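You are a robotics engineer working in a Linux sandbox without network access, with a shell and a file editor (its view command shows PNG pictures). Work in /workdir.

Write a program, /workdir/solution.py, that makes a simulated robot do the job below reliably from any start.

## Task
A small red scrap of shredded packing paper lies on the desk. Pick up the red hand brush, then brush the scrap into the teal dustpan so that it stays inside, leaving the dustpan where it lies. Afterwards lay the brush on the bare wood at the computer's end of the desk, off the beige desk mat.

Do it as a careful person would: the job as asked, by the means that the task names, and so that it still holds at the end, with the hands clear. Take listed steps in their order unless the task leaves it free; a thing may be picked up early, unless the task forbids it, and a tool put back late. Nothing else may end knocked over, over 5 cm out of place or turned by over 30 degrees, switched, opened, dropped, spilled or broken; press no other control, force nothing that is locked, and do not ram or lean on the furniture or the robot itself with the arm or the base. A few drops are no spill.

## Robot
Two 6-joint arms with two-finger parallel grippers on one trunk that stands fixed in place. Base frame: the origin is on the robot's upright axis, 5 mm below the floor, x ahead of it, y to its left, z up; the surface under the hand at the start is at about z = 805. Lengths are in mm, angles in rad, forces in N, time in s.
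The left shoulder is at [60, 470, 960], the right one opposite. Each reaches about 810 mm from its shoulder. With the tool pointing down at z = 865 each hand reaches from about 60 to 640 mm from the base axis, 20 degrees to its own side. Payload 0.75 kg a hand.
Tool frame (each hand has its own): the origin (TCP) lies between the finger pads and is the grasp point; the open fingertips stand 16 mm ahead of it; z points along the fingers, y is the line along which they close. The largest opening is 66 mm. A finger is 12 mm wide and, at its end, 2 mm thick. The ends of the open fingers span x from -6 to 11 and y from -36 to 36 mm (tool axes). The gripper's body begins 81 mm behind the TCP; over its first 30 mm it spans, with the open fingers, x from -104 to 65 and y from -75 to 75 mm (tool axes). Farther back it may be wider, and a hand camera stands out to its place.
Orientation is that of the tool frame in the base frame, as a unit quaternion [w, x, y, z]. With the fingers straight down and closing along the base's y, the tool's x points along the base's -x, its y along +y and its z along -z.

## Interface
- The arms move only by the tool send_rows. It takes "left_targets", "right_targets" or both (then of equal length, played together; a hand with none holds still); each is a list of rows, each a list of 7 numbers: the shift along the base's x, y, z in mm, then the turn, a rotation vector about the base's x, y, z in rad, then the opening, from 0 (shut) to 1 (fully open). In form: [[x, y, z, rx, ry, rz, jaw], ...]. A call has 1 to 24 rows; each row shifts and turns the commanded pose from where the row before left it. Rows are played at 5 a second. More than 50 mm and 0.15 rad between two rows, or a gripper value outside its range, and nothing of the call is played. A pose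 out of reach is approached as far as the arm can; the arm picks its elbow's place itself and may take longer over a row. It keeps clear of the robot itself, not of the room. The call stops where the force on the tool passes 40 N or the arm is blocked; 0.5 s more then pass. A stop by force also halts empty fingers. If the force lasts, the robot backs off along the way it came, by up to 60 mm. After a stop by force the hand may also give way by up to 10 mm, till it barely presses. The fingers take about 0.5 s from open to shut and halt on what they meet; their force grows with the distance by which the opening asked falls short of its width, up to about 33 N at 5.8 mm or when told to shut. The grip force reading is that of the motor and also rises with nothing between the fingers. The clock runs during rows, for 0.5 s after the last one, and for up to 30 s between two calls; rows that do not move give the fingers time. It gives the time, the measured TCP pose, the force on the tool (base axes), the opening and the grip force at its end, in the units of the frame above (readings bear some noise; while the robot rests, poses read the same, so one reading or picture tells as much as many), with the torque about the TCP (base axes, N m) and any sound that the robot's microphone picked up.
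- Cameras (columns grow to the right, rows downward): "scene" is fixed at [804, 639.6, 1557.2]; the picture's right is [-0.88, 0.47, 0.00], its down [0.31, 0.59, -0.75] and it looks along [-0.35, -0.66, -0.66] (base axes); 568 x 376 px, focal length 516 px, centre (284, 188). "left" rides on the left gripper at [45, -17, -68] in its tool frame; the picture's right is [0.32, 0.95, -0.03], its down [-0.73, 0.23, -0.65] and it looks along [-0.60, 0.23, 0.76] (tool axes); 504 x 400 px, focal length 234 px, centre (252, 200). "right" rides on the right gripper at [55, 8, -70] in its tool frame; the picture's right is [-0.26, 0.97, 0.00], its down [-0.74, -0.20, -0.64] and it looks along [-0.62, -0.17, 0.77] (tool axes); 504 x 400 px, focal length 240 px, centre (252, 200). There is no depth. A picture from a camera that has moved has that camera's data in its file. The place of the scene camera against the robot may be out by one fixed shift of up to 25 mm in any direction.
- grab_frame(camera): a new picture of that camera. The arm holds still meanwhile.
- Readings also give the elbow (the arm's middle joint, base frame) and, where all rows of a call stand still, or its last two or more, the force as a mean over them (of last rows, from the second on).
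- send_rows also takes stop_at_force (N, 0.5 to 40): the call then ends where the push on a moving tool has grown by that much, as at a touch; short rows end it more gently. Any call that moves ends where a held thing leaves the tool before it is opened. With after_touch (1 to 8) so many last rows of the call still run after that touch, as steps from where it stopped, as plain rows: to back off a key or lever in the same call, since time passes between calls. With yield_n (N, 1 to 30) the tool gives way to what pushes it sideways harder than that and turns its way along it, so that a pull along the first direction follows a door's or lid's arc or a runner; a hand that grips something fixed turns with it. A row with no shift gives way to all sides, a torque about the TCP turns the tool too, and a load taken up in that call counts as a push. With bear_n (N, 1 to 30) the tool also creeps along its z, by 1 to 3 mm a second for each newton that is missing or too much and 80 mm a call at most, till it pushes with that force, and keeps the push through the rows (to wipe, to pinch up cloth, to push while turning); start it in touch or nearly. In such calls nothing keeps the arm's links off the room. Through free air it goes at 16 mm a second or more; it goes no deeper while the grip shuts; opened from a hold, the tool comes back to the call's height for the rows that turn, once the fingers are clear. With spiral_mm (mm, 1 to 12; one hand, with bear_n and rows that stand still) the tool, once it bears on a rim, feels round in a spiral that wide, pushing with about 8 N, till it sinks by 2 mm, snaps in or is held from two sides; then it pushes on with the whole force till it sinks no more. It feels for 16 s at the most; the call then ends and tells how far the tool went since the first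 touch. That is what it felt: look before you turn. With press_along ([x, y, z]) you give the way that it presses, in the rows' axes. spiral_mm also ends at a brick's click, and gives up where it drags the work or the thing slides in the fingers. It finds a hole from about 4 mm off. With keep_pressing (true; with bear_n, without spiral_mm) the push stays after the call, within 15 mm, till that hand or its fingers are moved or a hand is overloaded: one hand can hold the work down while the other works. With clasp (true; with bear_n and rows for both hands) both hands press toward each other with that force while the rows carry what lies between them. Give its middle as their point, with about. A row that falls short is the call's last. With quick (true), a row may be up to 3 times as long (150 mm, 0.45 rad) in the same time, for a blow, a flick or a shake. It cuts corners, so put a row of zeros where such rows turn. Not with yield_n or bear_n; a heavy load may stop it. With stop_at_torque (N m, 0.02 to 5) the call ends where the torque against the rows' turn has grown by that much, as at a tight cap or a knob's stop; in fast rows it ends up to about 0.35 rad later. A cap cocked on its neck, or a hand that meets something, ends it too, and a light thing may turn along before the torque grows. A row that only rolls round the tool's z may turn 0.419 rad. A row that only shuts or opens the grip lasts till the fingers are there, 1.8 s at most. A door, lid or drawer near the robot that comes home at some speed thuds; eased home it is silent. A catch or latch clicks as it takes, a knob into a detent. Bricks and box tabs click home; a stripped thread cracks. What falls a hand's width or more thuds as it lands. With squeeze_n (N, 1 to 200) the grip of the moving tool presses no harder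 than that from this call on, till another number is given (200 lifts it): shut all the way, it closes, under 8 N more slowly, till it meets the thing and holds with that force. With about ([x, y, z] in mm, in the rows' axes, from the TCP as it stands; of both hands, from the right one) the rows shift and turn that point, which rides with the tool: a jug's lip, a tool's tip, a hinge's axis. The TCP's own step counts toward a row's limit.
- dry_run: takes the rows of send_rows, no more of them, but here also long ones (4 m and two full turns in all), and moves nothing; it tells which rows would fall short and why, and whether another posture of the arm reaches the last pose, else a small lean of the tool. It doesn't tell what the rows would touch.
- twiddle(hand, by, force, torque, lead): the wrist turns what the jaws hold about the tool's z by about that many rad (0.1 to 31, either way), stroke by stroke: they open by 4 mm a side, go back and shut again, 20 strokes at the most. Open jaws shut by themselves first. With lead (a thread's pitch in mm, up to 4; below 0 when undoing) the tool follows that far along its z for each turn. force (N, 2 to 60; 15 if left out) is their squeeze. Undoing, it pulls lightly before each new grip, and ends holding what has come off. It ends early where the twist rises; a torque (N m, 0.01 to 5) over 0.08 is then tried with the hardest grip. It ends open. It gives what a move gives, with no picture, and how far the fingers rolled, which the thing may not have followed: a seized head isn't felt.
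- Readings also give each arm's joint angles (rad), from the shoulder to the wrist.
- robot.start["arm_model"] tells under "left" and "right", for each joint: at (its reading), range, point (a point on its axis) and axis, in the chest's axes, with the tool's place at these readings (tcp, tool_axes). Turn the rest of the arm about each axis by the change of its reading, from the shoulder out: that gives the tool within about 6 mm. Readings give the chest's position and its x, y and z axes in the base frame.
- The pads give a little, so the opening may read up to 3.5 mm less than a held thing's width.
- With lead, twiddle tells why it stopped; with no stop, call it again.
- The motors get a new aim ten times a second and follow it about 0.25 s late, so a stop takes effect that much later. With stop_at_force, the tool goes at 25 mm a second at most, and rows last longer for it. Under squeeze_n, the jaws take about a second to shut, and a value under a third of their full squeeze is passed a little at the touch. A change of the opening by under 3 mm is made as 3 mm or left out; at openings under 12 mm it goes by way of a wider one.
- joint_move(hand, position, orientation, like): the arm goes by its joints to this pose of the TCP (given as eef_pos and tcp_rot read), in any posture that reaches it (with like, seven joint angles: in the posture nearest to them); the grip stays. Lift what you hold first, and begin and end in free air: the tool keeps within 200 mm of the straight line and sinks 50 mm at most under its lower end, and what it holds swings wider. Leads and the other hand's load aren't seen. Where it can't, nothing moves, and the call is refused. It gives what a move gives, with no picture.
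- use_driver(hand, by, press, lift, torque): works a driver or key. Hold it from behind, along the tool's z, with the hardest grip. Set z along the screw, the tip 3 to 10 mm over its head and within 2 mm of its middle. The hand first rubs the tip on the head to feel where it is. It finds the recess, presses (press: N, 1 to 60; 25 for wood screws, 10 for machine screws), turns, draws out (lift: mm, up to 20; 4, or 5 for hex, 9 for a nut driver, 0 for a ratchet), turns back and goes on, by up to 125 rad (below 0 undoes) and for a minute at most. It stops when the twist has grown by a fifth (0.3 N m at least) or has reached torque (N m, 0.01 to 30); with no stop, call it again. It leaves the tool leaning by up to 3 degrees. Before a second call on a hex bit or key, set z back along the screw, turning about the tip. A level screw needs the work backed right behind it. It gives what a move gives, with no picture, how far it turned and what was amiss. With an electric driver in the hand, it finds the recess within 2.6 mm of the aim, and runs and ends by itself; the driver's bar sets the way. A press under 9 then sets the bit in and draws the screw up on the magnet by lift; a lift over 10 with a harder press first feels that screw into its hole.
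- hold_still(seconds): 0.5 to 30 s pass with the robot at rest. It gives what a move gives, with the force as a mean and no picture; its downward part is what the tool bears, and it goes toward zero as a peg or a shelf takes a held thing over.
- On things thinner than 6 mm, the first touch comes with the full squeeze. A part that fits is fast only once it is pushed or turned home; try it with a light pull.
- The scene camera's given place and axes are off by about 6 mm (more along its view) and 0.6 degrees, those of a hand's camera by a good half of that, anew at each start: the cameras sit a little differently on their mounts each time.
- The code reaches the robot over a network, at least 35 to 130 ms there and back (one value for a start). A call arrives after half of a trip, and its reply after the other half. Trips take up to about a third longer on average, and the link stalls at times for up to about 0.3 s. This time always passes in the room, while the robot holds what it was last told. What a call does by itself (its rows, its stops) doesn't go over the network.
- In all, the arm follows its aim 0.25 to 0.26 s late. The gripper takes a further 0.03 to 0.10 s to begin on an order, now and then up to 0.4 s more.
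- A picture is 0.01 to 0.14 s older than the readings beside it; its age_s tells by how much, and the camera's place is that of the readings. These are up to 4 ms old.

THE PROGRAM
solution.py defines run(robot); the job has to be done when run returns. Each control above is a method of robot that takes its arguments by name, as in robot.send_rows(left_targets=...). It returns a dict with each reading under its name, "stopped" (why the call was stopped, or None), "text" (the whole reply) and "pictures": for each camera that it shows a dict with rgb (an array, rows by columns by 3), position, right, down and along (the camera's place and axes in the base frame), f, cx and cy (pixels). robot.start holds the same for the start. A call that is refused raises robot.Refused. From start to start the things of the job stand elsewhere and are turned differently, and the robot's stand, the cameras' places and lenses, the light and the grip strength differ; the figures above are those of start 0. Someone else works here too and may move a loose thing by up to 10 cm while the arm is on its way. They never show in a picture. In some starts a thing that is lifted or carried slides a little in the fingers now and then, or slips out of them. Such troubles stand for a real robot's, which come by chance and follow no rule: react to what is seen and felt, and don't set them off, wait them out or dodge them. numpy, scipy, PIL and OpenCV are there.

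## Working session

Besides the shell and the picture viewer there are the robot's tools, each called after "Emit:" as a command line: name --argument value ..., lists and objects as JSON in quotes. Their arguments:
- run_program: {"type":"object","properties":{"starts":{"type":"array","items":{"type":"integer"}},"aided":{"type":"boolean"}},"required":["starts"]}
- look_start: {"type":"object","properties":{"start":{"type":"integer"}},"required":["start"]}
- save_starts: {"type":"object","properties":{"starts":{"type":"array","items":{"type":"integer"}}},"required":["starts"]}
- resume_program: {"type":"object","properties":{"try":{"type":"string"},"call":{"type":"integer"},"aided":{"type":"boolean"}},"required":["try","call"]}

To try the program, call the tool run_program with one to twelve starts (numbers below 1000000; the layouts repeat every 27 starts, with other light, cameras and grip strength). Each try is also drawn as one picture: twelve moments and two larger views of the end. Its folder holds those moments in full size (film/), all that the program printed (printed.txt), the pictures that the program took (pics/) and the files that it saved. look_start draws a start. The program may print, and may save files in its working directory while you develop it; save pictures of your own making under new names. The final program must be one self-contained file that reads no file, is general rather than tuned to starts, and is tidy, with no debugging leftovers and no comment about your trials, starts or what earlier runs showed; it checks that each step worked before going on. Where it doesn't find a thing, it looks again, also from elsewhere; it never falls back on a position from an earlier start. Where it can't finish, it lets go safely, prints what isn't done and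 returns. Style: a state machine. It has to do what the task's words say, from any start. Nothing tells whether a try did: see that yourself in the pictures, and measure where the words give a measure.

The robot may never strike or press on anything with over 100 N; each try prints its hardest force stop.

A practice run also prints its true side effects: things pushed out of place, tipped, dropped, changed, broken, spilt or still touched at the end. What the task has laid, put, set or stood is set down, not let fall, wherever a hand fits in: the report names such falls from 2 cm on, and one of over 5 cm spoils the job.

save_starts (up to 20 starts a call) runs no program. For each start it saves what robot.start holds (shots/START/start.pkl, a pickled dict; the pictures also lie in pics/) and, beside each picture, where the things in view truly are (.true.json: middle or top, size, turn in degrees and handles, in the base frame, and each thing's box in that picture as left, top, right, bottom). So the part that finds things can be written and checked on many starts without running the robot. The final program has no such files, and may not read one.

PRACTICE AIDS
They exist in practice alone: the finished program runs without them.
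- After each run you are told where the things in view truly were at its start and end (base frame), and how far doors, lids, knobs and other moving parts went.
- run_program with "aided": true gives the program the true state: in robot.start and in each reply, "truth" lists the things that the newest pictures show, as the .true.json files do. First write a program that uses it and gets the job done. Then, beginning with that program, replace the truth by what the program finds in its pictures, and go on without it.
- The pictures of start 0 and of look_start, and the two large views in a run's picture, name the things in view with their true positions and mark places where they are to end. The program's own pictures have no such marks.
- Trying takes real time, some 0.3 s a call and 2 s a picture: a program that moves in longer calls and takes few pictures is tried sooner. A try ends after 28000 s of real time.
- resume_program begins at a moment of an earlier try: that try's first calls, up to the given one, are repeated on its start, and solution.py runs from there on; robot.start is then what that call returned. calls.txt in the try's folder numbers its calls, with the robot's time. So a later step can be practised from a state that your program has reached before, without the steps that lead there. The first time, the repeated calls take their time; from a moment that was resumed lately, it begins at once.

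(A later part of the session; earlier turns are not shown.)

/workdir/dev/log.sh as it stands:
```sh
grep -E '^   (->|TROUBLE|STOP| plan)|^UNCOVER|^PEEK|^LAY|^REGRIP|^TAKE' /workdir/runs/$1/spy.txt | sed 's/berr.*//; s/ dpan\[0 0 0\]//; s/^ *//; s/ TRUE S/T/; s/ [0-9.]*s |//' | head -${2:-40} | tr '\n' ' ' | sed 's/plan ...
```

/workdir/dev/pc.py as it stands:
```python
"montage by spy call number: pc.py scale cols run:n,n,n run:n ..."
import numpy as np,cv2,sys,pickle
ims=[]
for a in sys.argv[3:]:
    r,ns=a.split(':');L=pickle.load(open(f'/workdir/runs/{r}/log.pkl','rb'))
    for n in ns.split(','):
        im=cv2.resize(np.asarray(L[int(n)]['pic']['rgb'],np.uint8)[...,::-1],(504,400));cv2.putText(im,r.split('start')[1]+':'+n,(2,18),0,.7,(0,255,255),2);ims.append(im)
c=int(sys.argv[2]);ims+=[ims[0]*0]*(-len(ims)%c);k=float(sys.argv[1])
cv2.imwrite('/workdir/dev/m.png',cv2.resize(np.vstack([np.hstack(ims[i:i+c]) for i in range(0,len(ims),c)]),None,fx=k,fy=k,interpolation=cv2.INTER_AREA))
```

Emit:
run_program --starts '[325,329,330,331,332,333,334,336,346,337]' --aided true

```text
start 325: the program ran to its end; ended at 124 s after 75 calls; force stops 0; side effects: none; picture: runs/053_start325/film.png
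truly, at the start (base frame, mm): hand brush middle [414.0, 236.0, 844.0], turned -84.0 degrees; paper shred middle [320.0, -16.0, 804.0], turned -54.0 degrees; dustpan top [525.0, -73.0, 807.0], turned 174.0 degrees; standing desk right end top [530.0, -14.0, 802.0], turned -84.0 degrees; dustpan middle [563.0, -78.0, 834.0], turned 174.0 degrees; computer glass door middle [566.0, -402.0, 928.0], turned to 0.0 degrees (shut 0.0, open 100.0); mouse middle [552.0, 372.0, 825.0], turned -96.0 degrees
truly, at the end (base frame, mm): hand brush middle [523.0, 134.0, 842.0], turned 5.0 degrees; paper shred middle [518.0, -97.0, 808.0], turned 5.0 degrees; dustpan top [525.0, -73.0, 808.0], turned 174.0 degrees; standing desk right end top [530.0, -14.0, 803.0], turned -84.0 degrees; dustpan middle [563.0, -78.0, 835.0], turned 174.0 degrees; computer glass door middle [566.0, -402.0, 928.0], turned to 0.0 degrees (shut 0.0, open 100.0); mouse middle [552.0, 372.0, 826.0], turned -96.0 degrees; mini radio tuning dial middle [809.0, 211.0, 1014.0], turned to 0.0 degrees (shut 0.0, open 270.0); mini radio power button middle [818.0, 201.0, 980.0], slid to -0.0 (shut 0.0, open 2.0); monitor power button middle [786.0, 314.0, 1014.0], slid to -0.0 (shut 0.0, open 2.0); desk keyboard second control key middle [528.0, 516.0, 832.0], slid to -0.0 (shut 0.0, open 4.0); spare keyboard middle [773.0, 363.0, 893.0], turned -84.0 degrees; mini radio middle [846.0, 239.0, 999.0], turned -84.0 degrees
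truly, parts that move: computer glass door turns from 0 (shut) to 100 (open) degrees: 0 at the start, 0 to 0 on the way, 0 at the end; monitor power button slides from 0 (shut) to 2 (open) mm: -0 at the start, -0 to -0 on the way, -0 at the end; mini radio tuning dial turns from 0 (shut) to 270 (open) degrees: 0 at the start, 0 to 0 on the way, 0 at the end; desk keyboard second control key slides from 0 (shut) to 4 (open) mm: -0 at the start, -0 to -0 on the way, -0 at the end; desk keyboard second shift key slides from 0 (shut) to 4 (open) mm: -0 at the start, -0 to -0 on the way, -0 at the end; desk keyboard enter key slides from 0 (shut) to 4 (open) mm: -0 at the start, -0 to -0 on the way, -0 at the end; desk keyboard backslash key slides from 0 (shut) to 4 (open) mm: -0 at the start, -0 to -0 on the way, -0 at the end; desk keyboard backspace key slides from 0 (shut) to 4 (open) mm: -0 at the start, -0 to -0 on the way, -0 at the end
strokes 2 troubles 0 t 124.2 wall 382 cpu 28
   -> S[127 -25]  TRUE S[129 -24 a11 t0] dpan[0 0 0] berr[-2 -1 z0 y0.3]

start 329: the program ran to its end; ended at 116 s after 71 calls; force stops 0; side effects: none; picture: runs/053_start329/film.png
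truly, at the start (base frame, mm): hand brush middle [386.0, 140.0, 849.0], turned -88.0 degrees; dustpan top [497.0, -163.0, 812.0], turned 179.0 degrees; standing desk right end top [484.0, -118.0, 807.0], turned -88.0 degrees; dustpan middle [535.0, -164.0, 839.0], turned 179.0 degrees; mouse middle [534.0, 265.0, 830.0], turned -100.0 degrees; computer glass door middle [491.0, -508.0, 933.0], turned to 0.0 degrees (shut 0.0, open 100.0); desk keyboard second control key middle [520.0, 411.0, 837.0], slid to -0.0 (shut 0.0, open 4.0); desk keyboard menu key middle [518.0, 435.0, 837.0], slid to -0.0 (shut 0.0, open 4.0); desk keyboard second shift key middle [538.0, 426.0, 837.0], slid to -0.0 (shut 0.0, open 4.0); desk keyboard enter key middle [557.0, 423.0, 836.0], slid to -0.0 (shut 0.0, open 4.0); desk keyboard backslash key middle [577.0, 417.0, 837.0], slid to -0.0 (shut 0.0, open 4.0); desk keyboard function key middle [517.0, 458.0, 837.0], slid to -0.0 (shut 0.0, open 4.0)
truly, at the end (base frame, mm): hand brush middle [491.0, 25.0, 847.0], turned -1.0 degrees; paper shred middle [484.0, -180.0, 813.0], turned 61.0 degrees; dustpan top [497.0, -163.0, 813.0], turned 179.0 degrees; standing desk right end top [484.0, -118.0, 808.0], turned -88.0 degrees; dustpan middle [535.0, -164.0, 840.0], turned 179.0 degrees; mini radio tuning dial middle [778.0, 86.0, 1019.0], turned to 0.0 degrees (shut 0.0, open 270.0); mini radio power button middle [786.0, 75.0, 985.0], slid to -0.0 (shut 0.0, open 2.0); mouse middle [534.0, 265.0, 831.0], turned -100.0 degrees; keycap box middle [823.0, -100.0, 862.0], turned -88.0 degrees; mini radio middle [817.0, 111.0, 1004.0], turned -88.0 degrees; toadstool figure middle [812.0, 111.0, 1107.0], turned -68.0 degrees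; monitor power button middle [763.0, 190.0, 1019.0], slid to -0.0 (shut 0.0, open 2.0); computer glass door middle [491.0, -508.0, 933.0], turned to 0.0 degrees (shut 0.0, open 100.0); spare keyboard middle [753.0, 240.0, 898.0], turned -88.0 degrees; desk keyboard second control key middle [520.0, 411.0, 837.0], slid to -0.0 (shut 0.0, open 4.0)
truly, parts that move: computer glass door turns from 0 (shut) to 100 (open) degrees: 0 at the start, 0 to 0 on the way, 0 at the end; desk keyboard second control key slides from 0 (shut) to 4 (open) mm: -0 at the start, -0 to -0 on the way, -0 at the end; desk keyboard menu key slides from 0 (shut) to 4 (open) mm: -0 at the start, -0 to -0 on the way, -0 at the end; desk keyboard second shift key slides from 0 (shut) to 4 (open) mm: -0 at the start, -0 to -0 on the way, -0 at the end; desk keyboard enter key slides from 0 (shut) to 4 (open) mm: -0 at the start, -0 to -0 on the way, -0 at the end; desk keyboard backslash key slides from 0 (shut) to 4 (open) mm: -0 at the start, -0 to -0 on the way, -0 at the end; desk keyboard function key slides from 0 (shut) to 4 (open) mm: -0 at the start, -0 to -0 on the way, -0 at the end; desk keyboard slash key slides from 0 (shut) to 4 (open) mm: -0 at the start, -0 to -0 on the way, -0 at the end
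strokes 2 troubles 0 t 115.7 wall 379 cpu 27
   -> S[120 -14]  TRUE S[121 -17 a62 t0] dpan[0 0 0] berr[0 0 z-1 y0.6]

start 330: the program ran to its end; ended at 114 s after 71 calls; force stops 0; side effects: none; picture: runs/053_start330/film.png
truly, at the start (base frame, mm): hand brush middle [412.0, 121.0, 843.0], turned -93.0 degrees; dustpan top [496.0, -185.0, 806.0], turned -179.0 degrees; standing desk right end top [487.0, -145.0, 801.0], turned -93.0 degrees; dustpan middle [534.0, -184.0, 833.0], turned -179.0 degrees; mouse middle [571.0, 232.0, 824.0], turned -105.0 degrees; computer glass door middle [459.0, -533.0, 926.0], turned to 0.0 degrees (shut 0.0, open 100.0); mini radio tuning dial middle [798.0, 33.0, 1012.0], turned to 0.0 degrees (shut 0.0, open 270.0)
truly, at the end (base frame, mm): hand brush middle [501.0, -1.0, 840.0], turned -5.0 degrees; paper shred middle [465.0, -206.0, 807.0], turned 178.0 degrees; dustpan top [496.0, -185.0, 807.0], turned -179.0 degrees; standing desk right end top [487.0, -145.0, 802.0], turned -93.0 degrees; dustpan middle [534.0, -184.0, 833.0], turned -179.0 degrees; mouse middle [571.0, 232.0, 825.0], turned -105.0 degrees; computer glass door middle [459.0, -533.0, 926.0], turned to 0.0 degrees (shut 0.0, open 100.0); keycap box middle [822.0, -150.0, 856.0], turned -96.0 degrees; mini radio tuning dial middle [798.0, 33.0, 1013.0], turned to 0.0 degrees (shut 0.0, open 270.0); mini radio power button middle [805.0, 21.0, 979.0], slid to -0.0 (shut 0.0, open 2.0); monitor power button middle [792.0, 137.0, 1013.0], slid to -0.0 (shut 0.0, open 2.0); mini radio middle [839.0, 55.0, 998.0], turned -93.0 degrees; toadstool figure middle [834.0, 55.0, 1101.0], turned -73.0 degrees
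truly, parts that move: computer glass door turns from 0 (shut) to 100 (open) degrees: 0 at the start, 0 to 0 on the way, 0 at the end; mini radio tuning dial turns from 0 (shut) to 270 (open) degrees: 0 at the start, 0 to 0 on the way, 0 at the end; desk keyboard enter key slides from 0 (shut) to 4 (open) mm: -0 at the start, -0 to -0 on the way, -0 at the end; desk keyboard close-bracket key slides from 0 (shut) to 4 (open) mm: -0 at the start, -0 to -0 on the way, -0 at the end; desk keyboard equals key slides from 0 (shut) to 4 (open) mm: -0 at the start, -0 to -0 on the way, -0 at the end; desk keyboard minus key slides from 0 (shut) to 4 (open) mm: -0 at the start, -0 to -0 on the way, -0 at the end; mini radio power button slides from 0 (shut) to 2 (open) mm: -0 at the start, -0 to -0 on the way, -0 at the end; desk keyboard second control key slides from 0 (shut) to 4 (open) mm: -0 at the start, -0 to -0 on the way, -0 at the end
strokes 2 troubles 0 t 114.3 wall 351 cpu 22
   -> S[101 -21]  TRUE S[102 -21 a177 t0] dpan[0 0 0] berr[1 1 z0 y0.3]

start 331: the program ran to its end; ended at 121 s after 69 calls; force stops 0; side effects: none; picture: runs/053_start331/film.png
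truly, at the start (base frame, mm): hand brush middle [415.0, 287.0, 835.0], turned -83.0 degrees; paper shred middle [344.0, 23.0, 795.0], turned 141.0 degrees; dustpan top [565.0, 2.0, 799.0], turned -171.0 degrees; standing desk right end top [534.0, 38.0, 793.0], turned -83.0 degrees; desk sitting height button middle [281.0, -94.0, 730.0], slid to -0.0 (shut 0.0, open 2.0); desk down button middle [278.0, -66.0, 730.0], slid to -0.0 (shut 0.0, open 2.0); desk standing height button middle [284.0, -123.0, 730.0], slid to -0.0 (shut 0.0, open 2.0); desk up button middle [274.0, -37.0, 730.0], slid to -0.0 (shut 0.0, open 2.0); dustpan middle [603.0, 8.0, 825.0], turned -171.0 degrees; computer glass door middle [575.0, -349.0, 919.0], turned to 0.0 degrees (shut 0.0, open 100.0)
truly, at the end (base frame, mm): hand brush middle [522.0, 182.0, 833.0], turned 6.0 degrees; paper shred middle [553.0, 48.0, 799.0], turned 85.0 degrees; dustpan top [579.0, 0.0, 799.0], turned -173.0 degrees; standing desk right end top [534.0, 38.0, 794.0], turned -83.0 degrees; dustpan middle [616.0, 4.0, 826.0], turned -173.0 degrees; mouse middle [552.0, 425.0, 817.0], turned -95.0 degrees; mini radio tuning dial middle [810.0, 267.0, 1005.0], turned to 0.0 degrees (shut 0.0, open 270.0); mini radio power button middle [819.0, 257.0, 971.0], slid to -0.0 (shut 0.0, open 2.0); computer glass door middle [575.0, -349.0, 919.0], turned to 0.0 degrees (shut 0.0, open 100.0); monitor power button middle [786.0, 369.0, 1006.0], slid to -0.0 (shut 0.0, open 2.0)
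truly, parts that move: desk sitting height button slides from 0 (shut) to 2 (open) mm: -0 at the start, -0 to -0 on the way, -0 at the end; desk down button slides from 0 (shut) to 2 (open) mm: -0 at the start, -0 to -0 on the way, -0 at the end; desk standing height button slides from 0 (shut) to 2 (open) mm: -0 at the start, -0 to -0 on the way, -0 at the end; desk up button slides from 0 (shut) to 2 (open) mm: -0 at the start, -0 to -0 on the way, -0 at the end; computer glass door turns from 0 (shut) to 100 (open) degrees: 0 at the start, 0 to 0 on the way, 0 at the end; mini radio tuning dial turns from 0 (shut) to 270 (open) degrees: 0 at the start, 0 to 0 on the way, 0 at the end; mini radio power button slides from 0 (shut) to 2 (open) mm: -0 at the start, -0 to -0 on the way, -0 at the end; desk keyboard second control key slides from 0 (shut) to 4 (open) mm: -0 at the start, -0 to -0 on the way, -0 at the end
strokes 3 troubles 0 t 121.0 wall 398 cpu 25
   -> S[113 51]  TRUE S[114 51 a78 t0] dpan[13 -4 -2] berr[-1 -2 z-1 y0.7]

start 332: the program ran to its end; ended at 112 s after 67 calls; force stops 0; side effects: none; picture: runs/053_start332/film.png
truly, at the start (base frame, mm): hand brush middle [465.0, 195.0, 848.0], turned -87.0 degrees; paper shred middle [413.0, -109.0, 807.0], turned -151.0 degrees; dustpan top [602.0, -123.0, 811.0], turned 173.0 degrees; standing desk right end top [566.0, -61.0, 806.0], turned -87.0 degrees; desk sitting height button middle [304.0, -176.0, 743.0], slid to -0.0 (shut 0.0, open 2.0); desk standing height button middle [305.0, -205.0, 743.0], slid to -0.0 (shut 0.0, open 2.0); desk down button middle [303.0, -147.0, 743.0], slid to -0.0 (shut 0.0, open 2.0); desk up button middle [302.0, -118.0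, 743.0], slid to -0.0 (shut 0.0, open 2.0); dustpan middle [639.0, -128.0, 837.0], turned 173.0 degrees; mouse middle [611.0, 323.0, 829.0], turned -99.0 degrees; computer glass door middle [579.0, -450.0, 931.0], turned to 0.0 degrees (shut 0.0, open 100.0)
truly, at the end (base frame, mm): hand brush middle [569.0, 81.0, 845.0], turned 0.0 degrees; paper shred middle [574.0, -70.0, 812.0], turned -63.0 degrees; dustpan top [604.0, -122.0, 811.0], turned 172.0 degrees; standing desk right end top [566.0, -61.0, 806.0], turned -87.0 degrees; dustpan middle [641.0, -127.0, 838.0], turned 172.0 degrees; mouse middle [611.0, 323.0, 829.0], turned -99.0 degrees; mini radio tuning dial middle [857.0, 148.0, 1017.0], turned to 0.0 degrees (shut 0.0, open 270.0); computer glass door middle [579.0, -450.0, 931.0], turned to 0.0 degrees (shut 0.0, open 100.0); mini radio power button middle [866.0, 137.0, 983.0], slid to -0.0 (shut 0.0, open 2.0); monitor power button middle [841.0, 251.0, 1018.0], slid to -0.0 (shut 0.0, open 2.0); keycap box middle [907.0, -31.0, 860.0], turned -86.0 degrees; toadstool figure middle [891.0, 173.0, 1106.0], turned -67.0 degrees; mini radio middle [896.0, 174.0, 1002.0], turned -87.0 degrees; desk keyboard second control key middle [594.0, 469.0, 836.0], slid to -0.0 (shut 0.0, open 4.0); spare keyboard middle [830.0, 301.0, 896.0], turned -87.0 degrees
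truly, parts that move: desk sitting height button slides from 0 (shut) to 2 (open) mm: -0 at the start, -0 to -0 on the way, -0 at the end; desk standing height button slides from 0 (shut) to 2 (open) mm: -0 at the start, -0 to -0 on the way, -0 at the end; desk down button slides from 0 (shut) to 2 (open) mm: -0 at the start, -0 to -0 on the way, -0 at the end; desk up button slides from 0 (shut) to 2 (open) mm: -0 at the start, -0 to -0 on the way, -0 at the end; computer glass door turns from 0 (shut) to 100 (open) degrees: 0 at the start, 0 to 0 on the way, 0 at the end; desk keyboard second control key slides from 0 (shut) to 4 (open) mm: -0 at the start, -0 to -0 on the way, -0 at the end; desk keyboard second shift key slides from 0 (shut) to 4 (open) mm: -0 at the start, -0 to -0 on the way, -0 at the end; desk keyboard enter key slides from 0 (shut) to 4 (open) mm: -0 at the start, -0 to -0 on the way, -0 at the end
strokes 2 troubles 0 t 111.9 wall 349 cpu 21
   -> S[96 49]  TRUE S[97 47 a125 t0] dpan[2 1 -1] berr[2 0 z-2 y-0.6]

start 333: the program ran to its end; ended at 122 s after 67 calls; force stops 0; side effects: none; picture: runs/053_start333/film.png
truly, at the start (base frame, mm): hand brush middle [435.0, 225.0, 847.0], turned -89.0 degrees; paper shred middle [338.0, -97.0, 807.0], turned 121.0 degrees; dustpan top [541.0, -85.0, 810.0], turned -171.0 degrees; standing desk right end top [527.0, -35.0, 805.0], turned -89.0 degrees; desk down button middle [261.0, -112.0, 742.0], slid to -0.0 (shut 0.0, open 2.0); desk up button middle [261.0, -83.0, 742.0], slid to -0.0 (shut 0.0, open 2.0); desk sitting height button middle [261.0, -141.0, 742.0], slid to -0.0 (shut 0.0, open 2.0); desk standing height button middle [262.0, -170.0,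 742.0], slid to -0.0 (shut 0.0, open 2.0); dustpan middle [578.0, -79.0, 837.0], turned -171.0 degrees; mouse middle [585.0, 347.0, 828.0], turned -101.0 degrees; computer glass door middle [527.0, -424.0, 930.0], turned to 0.0 degrees (shut 0.0, open 100.0)
truly, at the end (base frame, mm): hand brush middle [522.0, 111.0, 844.0], turned 1.0 degrees; paper shred middle [525.0, -87.0, 811.0], turned 86.0 degrees; dustpan top [541.0, -85.0, 811.0], turned -171.0 degrees; standing desk right end top [527.0, -35.0, 806.0], turned -89.0 degrees; dustpan middle [578.0, -79.0, 837.0], turned -171.0 degrees; mouse middle [585.0, 347.0, 829.0], turned -101.0 degrees; mini radio tuning dial middle [825.0, 164.0, 1017.0], turned to 0.0 degrees (shut 0.0, open 270.0); mini radio power button middle [834.0, 153.0, 983.0], slid to -0.0 (shut 0.0, open 2.0); keycap box middle [863.0, -22.0, 860.0], turned -89.0 degrees; computer glass door middle [527.0, -424.0, 930.0], turned to 0.0 degrees (shut 0.0, open 100.0); toadstool figure middle [860.0, 188.0, 1105.0], turned -69.0 degrees; mini radio middle [865.0, 188.0, 1002.0], turned -89.0 degrees; monitor power button middle [812.0, 268.0, 1017.0], slid to -0.0 (shut 0.0, open 2.0)
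truly, parts that move: desk down button slides from 0 (shut) to 2 (open) mm: -0 at the start, -0 to -0 on the way, -0 at the end; desk up button slides from 0 (shut) to 2 (open) mm: -0 at the start, -0 to -0 on the way, -0 at the end; desk sitting height button slides from 0 (shut) to 2 (open) mm: -0 at the start, -0 to -0 on the way, -0 at the end; desk standing height button slides from 0 (shut) to 2 (open) mm: -0 at the start, -0 to -0 on the way, -0 at the end; computer glass door turns from 0 (shut) to 100 (open) degrees: 0 at the start, 0 to 0 on the way, 0 at the end; desk keyboard second control key slides from 0 (shut) to 4 (open) mm: -0 at the start, -0 to -0 on the way, -0 at the end; desk keyboard menu key slides from 0 (shut) to 4 (open) mm: -0 at the start, -0 to -0 on the way, -0 at the end; desk keyboard second shift key slides from 0 (shut) to 4 (open) mm: -0 at the start, -0 to -0 on the way, -0 at the end
strokes 2 troubles 0 t 122.1 wall 404 cpu 23
   -> S[116 2]  TRUE S[118 0 a77 t0] dpan[0 0 0] berr[1 -2 z0 y-0.5]

start 334: the program ran to its end; ended at 111 s after 73 calls; force stops 0; side effects: none; picture: runs/053_start334/film.png
truly, at the start (base frame, mm): hand brush middle [460.0, 175.0, 841.0], turned -86.0 degrees; paper shred middle [427.0, 36.0, 801.0], turned -113.0 degrees; dustpan top [589.0, -111.0, 805.0], turned 177.0 degrees; standing desk right end top [568.0, -79.0, 800.0], turned -86.0 degrees; desk down button middle [307.0, -172.0, 737.0], slid to -0.0 (shut 0.0, open 2.0); desk up button middle [305.0, -143.0, 737.0], slid to -0.0 (shut 0.0, open 2.0); desk sitting height button middle [310.0, -201.0, 737.0], slid to -0.0 (shut 0.0, open 2.0); desk standing height button middle [312.0, -230.0, 737.0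], slid to -0.0 (shut 0.0, open 2.0); dustpan middle [627.0, -114.0, 831.0], turned 177.0 degrees
truly, at the end (base frame, mm): hand brush middle [396.0, -81.0, 839.0], turned -94.0 degrees; paper shred middle [593.0, -127.0, 805.0], turned -164.0 degrees; dustpan top [589.0, -111.0, 805.0], turned 177.0 degrees; standing desk right end top [568.0, -79.0, 800.0], turned -86.0 degrees; dustpan middle [627.0, -114.0, 832.0], turned 177.0 degrees; computer glass door middle [592.0, -467.0, 925.0], turned to 0.0 degrees (shut 0.0, open 100.0); mouse middle [603.0, 306.0, 823.0], turned -98.0 degrees
truly, parts that move: desk down button slides from 0 (shut) to 2 (open) mm: -0 at the start, -0 to -0 on the way, -0 at the end; desk up button slides from 0 (shut) to 2 (open) mm: -0 at the start, -0 to -0 on the way, -0 at the end; desk sitting height button slides from 0 (shut) to 2 (open) mm: -0 at the start, -0 to -0 on the way, -0 at the end; desk standing height button slides from 0 (shut) to 2 (open) mm: -0 at the start, -0 to -0 on the way, -0 at the end; desk keyboard second control key slides from 0 (shut) to 4 (open) mm: -0 at the start, -0 to -0 on the way, -0 at the end; desk keyboard menu key slides from 0 (shut) to 4 (open) mm: -0 at the start, -0 to -0 on the way, -0 at the end; desk keyboard second shift key slides from 0 (shut) to 4 (open) mm: -0 at the start, -0 to -0 on the way, -0 at the end; desk keyboard enter key slides from 0 (shut) to 4 (open) mm: -0 at the start, -0 to -0 on the way, -0 at the end
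strokes 2 troubles 0 t 110.7 wall 335 cpu 27
   -> S[136 -15]  TRUE S[138 -15 a19 t0] dpan[0 0 0] berr[0 2 z1 y-0.0]

start 336: the program ran to its end; ended at 177 s after 88 calls; force stops 0; side effects: none; picture: runs/053_start336/film.png
truly, at the start (base frame, mm): hand brush middle [467.0, 182.0, 835.0], turned -92.0 degrees; paper shred middle [362.0, -53.0, 795.0], turned -23.0 degrees; dustpan top [561.0, -115.0, 798.0], turned 100.0 degrees; standing desk right end top [548.0, -82.0, 793.0], turned -92.0 degrees; desk down button middle [279.0, -147.0, 730.0], slid to -0.0 (shut 0.0, open 2.0); desk up button middle [280.0, -118.0, 730.0], slid to -0.0 (shut 0.0, open 2.0); desk sitting height button middle [278.0, -176.0, 730.0], slid to -0.0 (shut 0.0, open 2.0); desk standing height button middle [277.0, -205.0, 730.0], slid to -0.0 (shut 0.0, open 2.0); dustpan middle [568.0, -152.0, 825.0], turned 100.0 degrees; mouse middle [622.0, 297.0, 816.0], turned -104.0 degrees; computer glass door middle [531.0, -471.0, 919.0], turned to 0.0 degrees (shut 0.0, open 100.0)
truly, at the end (base frame, mm): hand brush middle [537.0, 64.0, 833.0], turned 0.0 degrees; paper shred middle [567.0, -130.0, 799.0], turned -83.0 degrees; dustpan top [559.0, -132.0, 799.0], turned 97.0 degrees; standing desk right end top [548.0, -82.0, 794.0], turned -92.0 degrees; dustpan middle [564.0, -170.0, 826.0], turned 97.0 degrees; mouse middle [623.0, 297.0, 817.0], turned -104.0 degrees; mini radio tuning dial middle [855.0, 104.0, 1005.0], turned to 0.0 degrees (shut 0.0, open 270.0); mini radio power button middle [862.0, 93.0, 971.0], slid to -0.0 (shut 0.0, open 2.0); keycap box middle [884.0, -78.0, 848.0], turned -95.0 degrees; toadstool figure middle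 [891.0, 127.0, 1093.0], turned -72.0 degrees; computer glass door middle [531.0, -471.0, 919.0], turned to 0.0 degrees (shut 0.0, open 100.0); mini radio middle [896.0, 127.0, 990.0], turned -92.0 degrees; monitor power button middle [846.0, 208.0, 1005.0], slid to -0.0 (shut 0.0, open 2.0)
truly, parts that move: desk down button slides from 0 (shut) to 2 (open) mm: -0 at the start, -0 to -0 on the way, -0 at the end; desk up button slides from 0 (shut) to 2 (open) mm: -0 at the start, -0 to -0 on the way, -0 at the end; desk sitting height button slides from 0 (shut) to 2 (open) mm: -0 at the start, -0 to -0 on the way, -0 at the end; desk standing height button slides from 0 (shut) to 2 (open) mm: -0 at the start, -0 to -0 on the way, -0 at the end; computer glass door turns from 0 (shut) to 100 (open) degrees: 0 at the start, 0 to 0 on the way, 0 at the end; desk keyboard second control key slides from 0 (shut) to 4 (open) mm: -0 at the start, -0 to -0 on the way, -0 at the end; desk keyboard menu key slides from 0 (shut) to 4 (open) mm: -0 at the start, -0 to -0 on the way, -0 at the end; desk keyboard second shift key slides from 0 (shut) to 4 (open) mm: -0 at the start, -0 to -0 on the way, -0 at the end
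strokes 4 troubles 0 t 177.1 wall 633 cpu 41
   -> S[126 7]  TRUE S[132 8 a0 t0] dpan[-4 -18 -3] berr[-3 0 z0 y0.0]

start 346: the program ran to its end; ended at 151 s after 77 calls; force stops 0; side effects: none; picture: runs/053_start346/film.png
truly, at the start (base frame, mm): hand brush middle [434.0, 158.0, 836.0], turned -91.0 degrees; paper shred middle [335.0, -135.0, 796.0], turned -175.0 degrees; dustpan top [498.0, -128.0, 799.0], turned 102.0 degrees; standing desk right end top [518.0, -105.0, 794.0], turned -91.0 degrees; computer glass door middle [505.0, -494.0, 919.0], turned to 0.0 degrees (shut 0.0, open 100.0); dustpan middle [505.0, -165.0, 826.0], turned 102.0 degrees; mouse middle [589.0, 275.0, 817.0], turned -103.0 degrees
truly, at the end (base frame, mm): hand brush middle [312.0, -102.0, 834.0], turned -91.0 degrees; paper shred middle [473.0, -124.0, 800.0], turned -162.0 degrees; dustpan top [498.0, -128.0, 800.0], turned 102.0 degrees; standing desk right end top [518.0, -105.0, 795.0], turned -91.0 degrees; dustpan middle [505.0, -165.0, 826.0], turned 102.0 degrees; computer glass door middle [505.0, -494.0, 919.0], turned to 0.0 degrees (shut 0.0, open 100.0); mouse middle [589.0, 275.0, 818.0], turned -103.0 degrees
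truly, parts that move: computer glass door turns from 0 (shut) to 100 (open) degrees: 0 at the start, 0 to 0 on the way, 0 at the end; desk keyboard second control key slides from 0 (shut) to 4 (open) mm: -0 at the start, -0 to -0 on the way, -0 at the end; desk keyboard menu key slides from 0 (shut) to 4 (open) mm: -0 at the start, -0 to -0 on the way, -0 at the end; desk keyboard second shift key slides from 0 (shut) to 4 (open) mm: -0 at the start, -0 to -0 on the way, -0 at the end; desk keyboard enter key slides from 0 (shut) to 4 (open) mm: -0 at the start, -0 to -0 on the way, -0 at the end; mini radio tuning dial turns from 0 (shut) to 270 (open) degrees: 0 at the start, 0 to 0 on the way, 0 at the end; desk keyboard backslash key slides from 0 (shut) to 4 (open) mm: -0 at the start, -0 to -0 on the way, -0 at the end; desk keyboard backspace key slides from 0 (shut) to 4 (open) mm: -0 at the start, -0 to -0 on the way, -0 at the end
strokes 3 troubles 0 t 150.9 wall 534 cpu 37
   -> S[124 -25]  TRUE S[125 -23 a96 t0] dpan[0 0 0] berr[0 -2 z0 y0.6]

start 337: the program ran to its end; ended at 291 s after 141 calls; force stops 0; side effects: dustpan was pushed out of place; picture: runs/053_start337/film.png
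truly, at the start (base frame, mm): hand brush middle [449.0, 126.0, 832.0], turned -95.0 degrees; paper shred middle [325.0, -43.0, 792.0], turned -66.0 degrees; dustpan top [543.0, -228.0, 795.0], turned -10.0 degrees; standing desk right end top [517.0, -142.0, 790.0], turned -95.0 degrees; mouse middle [610.0, 233.0, 813.0], turned -107.0 degrees; mouse scroll wheel middle [637.0, 218.0, 820.0], turned to 0.0 degrees (shut 0.0, open 360.0); desk down button middle [245.0, -193.0, 727.0], slid to -0.0 (shut 0.0, open 2.0); desk sitting height button middle [243.0, -222.0, 727.0], slid to -0.0 (shut 0.0, open 2.0); desk up button middle [247.0, -164.0, 727.0], slid to -0.0 (shut 0.0, open 2.0); desk standing height button middle [240.0, -251.0, 727.0], slid to -0.0 (shut 0.0, open 2.0); dustpan middle [506.0, -221.0, 822.0], turned -10.0 degrees; computer glass door middle [481.0, -529.0, 916.0], turned to 0.0 degrees (shut 0.0, open 100.0)
truly, at the end (base frame, mm): hand brush middle [517.0, -9.0, 829.0], turned -3.0 degrees; paper shred middle [651.0, -170.0, 796.0], turned -52.0 degrees; dustpan top [597.0, -224.0, 796.0], turned -22.0 degrees; standing desk right end top [517.0, -142.0, 791.0], turned -95.0 degrees; dustpan middle [561.0, -210.0, 822.0], turned -22.0 degrees; mini radio tuning dial middle [833.0, 29.0, 1002.0], turned to 0.0 degrees (shut 0.0, open 270.0); mini radio power button middle [840.0, 17.0, 968.0], slid to -0.0 (shut 0.0, open 2.0); keycap box middle [861.0, -159.0, 845.0], turned -96.0 degrees; mouse middle [610.0, 233.0, 814.0], turned -107.0 degrees; toadstool figure middle [869.0, 50.0, 1090.0], turned -75.0 degrees; mini radio middle [874.0, 49.0, 987.0], turned -95.0 degrees; computer glass door middle [481.0, -529.0, 916.0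], turned to 0.0 degrees (shut 0.0, open 100.0); monitor power button middle [829.0, 133.0, 1002.0], slid to -0.0 (shut 0.0, open 2.0)
truly, parts that move: mouse scroll wheel turns from 0 (shut) to 360 (open) degrees: 0 at the start, 0 to 0 on the way, -0 at the end; desk down button slides from 0 (shut) to 2 (open) mm: -0 at the start, -0 to -0 on the way, -0 at the end; desk sitting height button slides from 0 (shut) to 2 (open) mm: -0 at the start, -0 to -0 on the way, -0 at the end; desk up button slides from 0 (shut) to 2 (open) mm: -0 at the start, -0 to -0 on the way, -0 at the end; desk standing height button slides from 0 (shut) to 2 (open) mm: -0 at the start, -0 to -0 on the way, -0 at the end; computer glass door turns from 0 (shut) to 100 (open) degrees: 0 at the start, 0 to 0 on the way, 0 at the end; desk keyboard second alt key slides from 0 (shut) to 4 (open) mm: -0 at the start, -0 to -0 on the way, -0 at the end; mini radio tuning dial turns from 0 (shut) to 270 (open) degrees: 0 at the start, 0 to 0 on the way, 0 at the end
Trouble in lay_down: the dustpan has moved
strokes 7 troubles 1 t 291.2 wall 1347 cpu 83
   -> S[103 -70]  TRUE S[103 -71 a150 t0] dpan[55 11 -12] berr[-2 0 z2 y-0.7]
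```

```bash
cd /workdir; for s in 331 336 346 337; do echo == $s; sh dev/log.sh 053_start$s 60; done; tail -45 runs/053_start337/spy.txt | cut -c1-150
```

```text
== 331
-> S[-83 57] T[-82 55 a132 t0]  TAKE_HANDLE @19 t23 -> S[-82 57] T[-82 55 a132 t0]  
 plan 3.6 phi88/88 h-74 p4-4 r0 ->[38 66] +1 -> S[38 62] T[39 61 a82 t10]  
 plan 2.0 phi0/0 h-2 p12-12 r1 ->[115 45] +0 -> S[38 62] T[39 63 a82 t10] dpan[13 -4 -2]  
 plan 2.0 phi0/0 h-5 p12-12 r1 ->[115 45] +0 -> S[112 50] T[114 51 a78 t0] dpan[13 -4 -2]  LAY_DOWN @56 t87 -> S[113 51] T[114 51 a78 t0] dpan[13 -4 -2]  

== 336
-> S[36 -186] T[38 -186 a57 t0]  TAKE_HANDLE @19 t23 -> S[36 -186] T[38 -186 a57 t0]  
 plan 5.6 phi88/88 h0 p10-10 r0 ->[-75 -160] +2 -> S[-65 -161] T[-64 -162 a80 t0]  
 plan 3.8 phi88/88 h-75 p4-4 r0 ->[-75 66] +1 -> S[-68 91] T[-67 91 a86 t0]  
 plan 1.9 phi-88/-88 h-11 p4-4 r0 ->[115 24] +0 -> S[27 41] T[27 42 a175 t10] dpan[-4 -18 -3]  
 plan 2.2 phi-77/-77 h-26 p4-4 r1 ->[115 8] +0 -> S[131 7] T[132 8 a0 t0] dpan[-4 -18 -3]  LAY_DOWN @77 t156 -> S[126 7] T[132 8 a0 t0] dpan[-4 -18 -3]  

== 346
-> S[105 -163] T[107 -160 a83 t0]  TAKE_HANDLE @19 t22 -> S[106 -162] T[107 -160 a83 t0]  
 plan 6.8 phi180/180 h-84 p22-22 r1 ->[-48 -146] +2 -> S[-48 -150] T[-46 -145 a84 t0]  
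 plan 4.0 phi88/88 h-76 p4-4 r0 ->[-48 66] +1 -> S[-45 79] T[-43 80 a91 t0]  
 plan 2.2 phi-88/-88 h-22 p4-4 r0 ->[115 -24] +0 -> S[124 -24] T[125 -23 a96 t0]  LAY_DOWN @65 t123 -> S[124 -25] T[125 -23 a96 t0]  

== 337
-> S[381 -143] T[381 -144 a124 t0]  TAKE_HANDLE @16 t21 -> S[380 -144] T[381 -144 a124 t0]  
 plan 20.1 phi88/88 h-88 p4-4 r0 ->[180 -178] +4 -> S[164 -176] T[163 -174 a104 t0]  
 plan 18.3 phi0/0 h-14 p12-12 r1 ->[-32 -160] +3 -> S[-42 -162] T[-41 -162 a84 t0]  
 plan 18.2 phi-77/-77 h-29 p2-14 r8 ->[-32 -84] +2 -> S[-38 -136] T[-37 -136 a86 t0]  
 plan 15.1 phi-77/-77 h-39 p2-14 r6 ->[-22 -84] +2 -> S[-29 -115] T[-28 -115 a99 t0]  
 plan 13.0 phi-88/-88 h-36 p17-17 r4 ->[-15 -84] +2 -> S[-19 -102] T[-18 -102 a99 t0]  
 plan 9.4 phi-100/-100 h-71 p2-14 r2 ->[38 -84] +1 -> S[36 -50] T[38 -51 a63 t10] dpan[-1 -1 0]  
 plan 4.3 phi205/205 h-28 p22-22 r2 ->[95 -45] +0 -> S? T[103 -69 a150 t0] dpan[14 -1 -2]  PEEK @114 t238 -> S[112 -70] T[102 -69 a150 t0] dpan[14 -1 -2]  LAY_DOWN @118 t244 TROUBLE the dustpan has moved T[103 

   -> S[-19 -102]  TRUE S[-18 -102 a99 t0] dpan[0 0 0] berr[0 0 z2 y-0.4] grip[-254 0 62 -1 -1] w21.4
APPROACH @82 t187
    plan 9.4 1.2s | phi-100/-100 h-71 p2-14 r2 ->[38 -84] +1
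SWEEP @83 t193
    pic 84 r bp b(124 0.98 2.1) p(256 0.97 0.7)
    pic 88 r bp b(179 0.96 2.5) p(192 0.93 0.9)
    pic 90 r bp b(196 0.97 1.1) p(183 0.85 0.4)
    pic 92 r bp b(186 0.98 0.9) p(175 0.78 0.4)
WITHDRAW @92 t200
    pic 94 r bp b(156 0.96 1.3) p(216 0.87 0.9)
FIND_SCRAP @95 t204
    pic 96 r bp b(163 0.95 1.9) p(243 0.98 0.8) sc[36 -50 L25 c0.59 d320]
   -> S[36 -50]  TRUE S[38 -51 a63 t10] dpan[-1 -1 0] berr[-2 -1 z-1 y-0.8] grip[-256 -1 61 0 0] w21.4
APPROACH @96 t204
    plan 4.3 0.5s | phi205/205 h-28 p22-22 r2 ->[95 -45] +0
SWEEP @98 t216
    pic 99 r bp b(169 0.99 2.7) p(133 0.60 1.0)
    pic 102 r bp b(160 0.96 3.5) p(79 0.26 1.0)
WITHDRAW @102 t220
    pic 104 r p b(20 1.00 0.6) p(58 0.39 1.1)
FIND_SCRAP @105 t226
    pic 107 r bp b(165 0.99 1.9) p(48 0.23 3.7) found-p(101 0.95 0.9)
    pic 109 r bp b(99 0.99 1.7) p(258 0.85 2.4)
    pic 111 r bp b(139 0.96 0.9) p(95 0.45 1.3) found-p(95 0.91 0.9)
    pic 113 r bp b(178 0.99 0.6) p(251 0.70 5.0) found-p(231 0.94 3.4)
    pic 114 l bp b(99 0.76 3.2) p(79 0.49 2.6) found-p(79 0.86 0.6)
   -> S?  TRUE S[103 -69 a150 t0] dpan[14 -1 -2] berr[1 -3 z0 y0.5] grip[-260 -1 60 -1 2] w21.4
PEEK @114 t238
    pic 118 r bp b(129 0.99 1.7) p(284 0.75 6.6) found-p(277 0.89 0.8) sc[112 -70 L22 c0.42 d327]
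   -> S[112 -70]  TRUE S[102 -69 a150 t0] dpan[14 -1 -2] berr[7 -3 z0 y0.1] grip[-260 -1 60 -1 3] w21.4
LAY_DOWN @118 t244
    pic 123 r b b(116 0.96 4.4) p(0 0.00 1.1) sc[59 -78 L21 c0.53 d287]
    pic 125 r bp b(114 0.68 2.7) p(9 0.04 6.3) found-p(199 0.87 1.7) sc[102 -69 L24 c0.72 d308]
   TROUBLE the dustpan has moved  TRUE S[103 -71 a150 t0] dpan[55 11 -12] berr[-2 -2 z3 y0.2]
RECOVER @125 t266
   -> S[102 -69]  TRUE S[103 -71 a150 t0] dpan[55 11 -12] berr[-2 0 z3 y-0.5] grip[-257 -1 61 -1 2] w21.4
FIND_SCRAP @126 t268
   -> S[102 -69]  TRUE S[103 -71 a150 t0] dpan[55 11 -12] berr[-2 0 z3 y-0.5] grip[-257 -1 61 -1 2] w21.4
LAY_DOWN @126 t268
    pic 129 r bp b(172 0.94 1.7) p(210 0.95 1.3) sc[103 -70 L25 c0.68 d344]
INSPECT @136 t287
    pic 137 l bp b(197 0.90 0.5) p(74 0.93 0.6)
    pic 139 l bp b(196 0.99 0.5) p(153 0.96 1.9)
    pic 141 r bp b(53 0.93 0.8) p(268 0.99 1.2) sc[103 -70 L24 c0.71 d336]
   -> S[103 -70]  TRUE S[103 -71 a150 t0] dpan[55 11 -12] berr[-2 0 z2 y-0.7] 
```

```bash
cd /workdir && cat dev/paths.py; python dev/pc.py 0.7 4 053_start337:92,96,99,102,109,118,123,125; grep -v '^    pic.* r bp' runs/053_start336/spy.txt | sed -n '18,34p' | cut -c1-150; grep -A9 'phi-88/-88 h-11' runs/053_start336/spy.txt | cut -c1-120
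```

```text
"draw the commanded brush paths of a run: paths.py run call,call,..."
from tw import *
run=sys.argv[1];s=int(run.split('start')[1]);L=pickle.load(open(f'/workdir/runs/{run}/log.pkl','rb'))
r=Rb();r.start=L[0];arms={h:Arm(r,h) for h in('left','right')};w=World(arms);V=[];A=arms['left'];cmd=A.measured;ims=[];lab=[];T={}
for h in arms: V.append(View(h,L[0]['pictures'][h],arms));w.learn(V[-1])
want=list(map(int,sys.argv[2:]))
for n,d in enumerate(L[1:],1):
    name,k=d['call']
    if 'pic' in d:
        V.append(View(d['cam'],d['pic'],arms));w.learn(V[-1])
    else:
        for a in arms.values(): a.read(d)
    if 'left_targets' in k:
        cs=[]
        for row in k['left_targets']: cmd=advance(cmd,np.array(row[:6]));cs.append(cmd)
        if not w.held and 15<A.width<26:
            w.map_desk(V);t=(np.linalg.inv(w.pose('brush'))@w.tool('left',A.joints))[:3,3];w.reset('grip',[t[0],0,t[2],0,0]);w.held=True
        elif w.held and A.width>40: w.held=False
        elif w.held and (n in want or not want and len(cs)>5):
            im=sketch(w);q=A.joints;e=A.inverse(cs[-1],q)[0]-q
            for j,c in enumerate(cs[::-1]):
                q=A.inverse(c,q)[0];P=w.held_brush(q-e*.5);st=np.r_[P[:2,3],Rotation.from_matrix(P[:3,:3]).as_euler('ZXY',degrees=True)[[0,2,1]]]
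                f=j/len(cs);cv2.line(im,F(st[:2]),F(st[:2]-60*direction(st[2])),(0,int(200*f),int(255*(1-f))),1);cv2.circle(im,F(st[:2]),2,(0,0,0),-1)
                if want and j%2==0: print(n,w.in_pan(st).round(),st[2:].round())
            if 'paper shred' in T: cv2.circle(im,F(T['paper shred']['centre']),6,(255,0,0),-1)
            ims.append(im[:700,150:750]);lab.append(n)
    T.update(things(d))
mont(ims,'/workdir/dev/m.png',min(len(ims),5),.6,lab)
   -> S[-65 -161]  TRUE S[-64 -162 a80 t0] dpan[0 0 0] berr[-2 1 z2 y-1.1] grip[-257 -1 66 0 0] w21.6
APPROACH @39 t64
    plan 3.8 8.2s | phi88/88 h-75 p4-4 r0 ->[-75 66] +1
SWEEP @41 t80
WITHDRAW @46 t89
FIND_SCRAP @47 t92
   -> S[-68 91]  TRUE S[-67 91 a86 t0] dpan[0 0 0] berr[-1 2 z1 y-0.9] grip[-254 1 66 0 2] w21.6
APPROACH @48 t92
    plan 1.9 1.1s | phi-88/-88 h-11 p4-4 r0 ->[115 24] +0
SWEEP @50 t101
WITHDRAW @57 t112
FIND_SCRAP @60 t122
    pic 62 r p b(89 0.44 4.3) p(175 0.97 1.5) sc[26 42 L25 c0.87 d290]
   -> S[27 41]  TRUE S[27 42 a175 t10] dpan[-4 -18 -3] berr[-2 1 z-2 y0.4] grip[-252 1 66 0 3] w21.6
APPROACH @64 t127
    plan 2.2 0.6s | phi-77/-77 h-26 p4-4 r1 ->[115 8] +0
SWEEP @66 t137
    plan 1.9 1.1s | phi-88/-88 h-11 p4-4 r0 ->[115 24] +0
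SWEEP @50 t101
    pic 51 r bp b(137 0.85 4.1) p(173 0.99 0.8) sc[-65 84 L14 c0.28 d390]
    pic 53 r bp b(187 0.84 1.5) p(141 0.99 1.2)
    pic 57 r bp b(188 0.98 3.0) p(115 0.98 5.1) found-p(115 0.98 0.9)
WITHDRAW @57 t112
    pic 59 r bp b(137 0.96 1.0) p(211 0.94 1.1)
FIND_SCRAP @60 t122
    pic 62 r p b(89 0.44 4.3) p(175 0.97 1.5) sc[26 42 L25 c0.87 d290]
    pic 64 r bp b(80 0.96 3.3) p(245 0.84 1.5) sc[26 42 L26 c0.72 d350]
```

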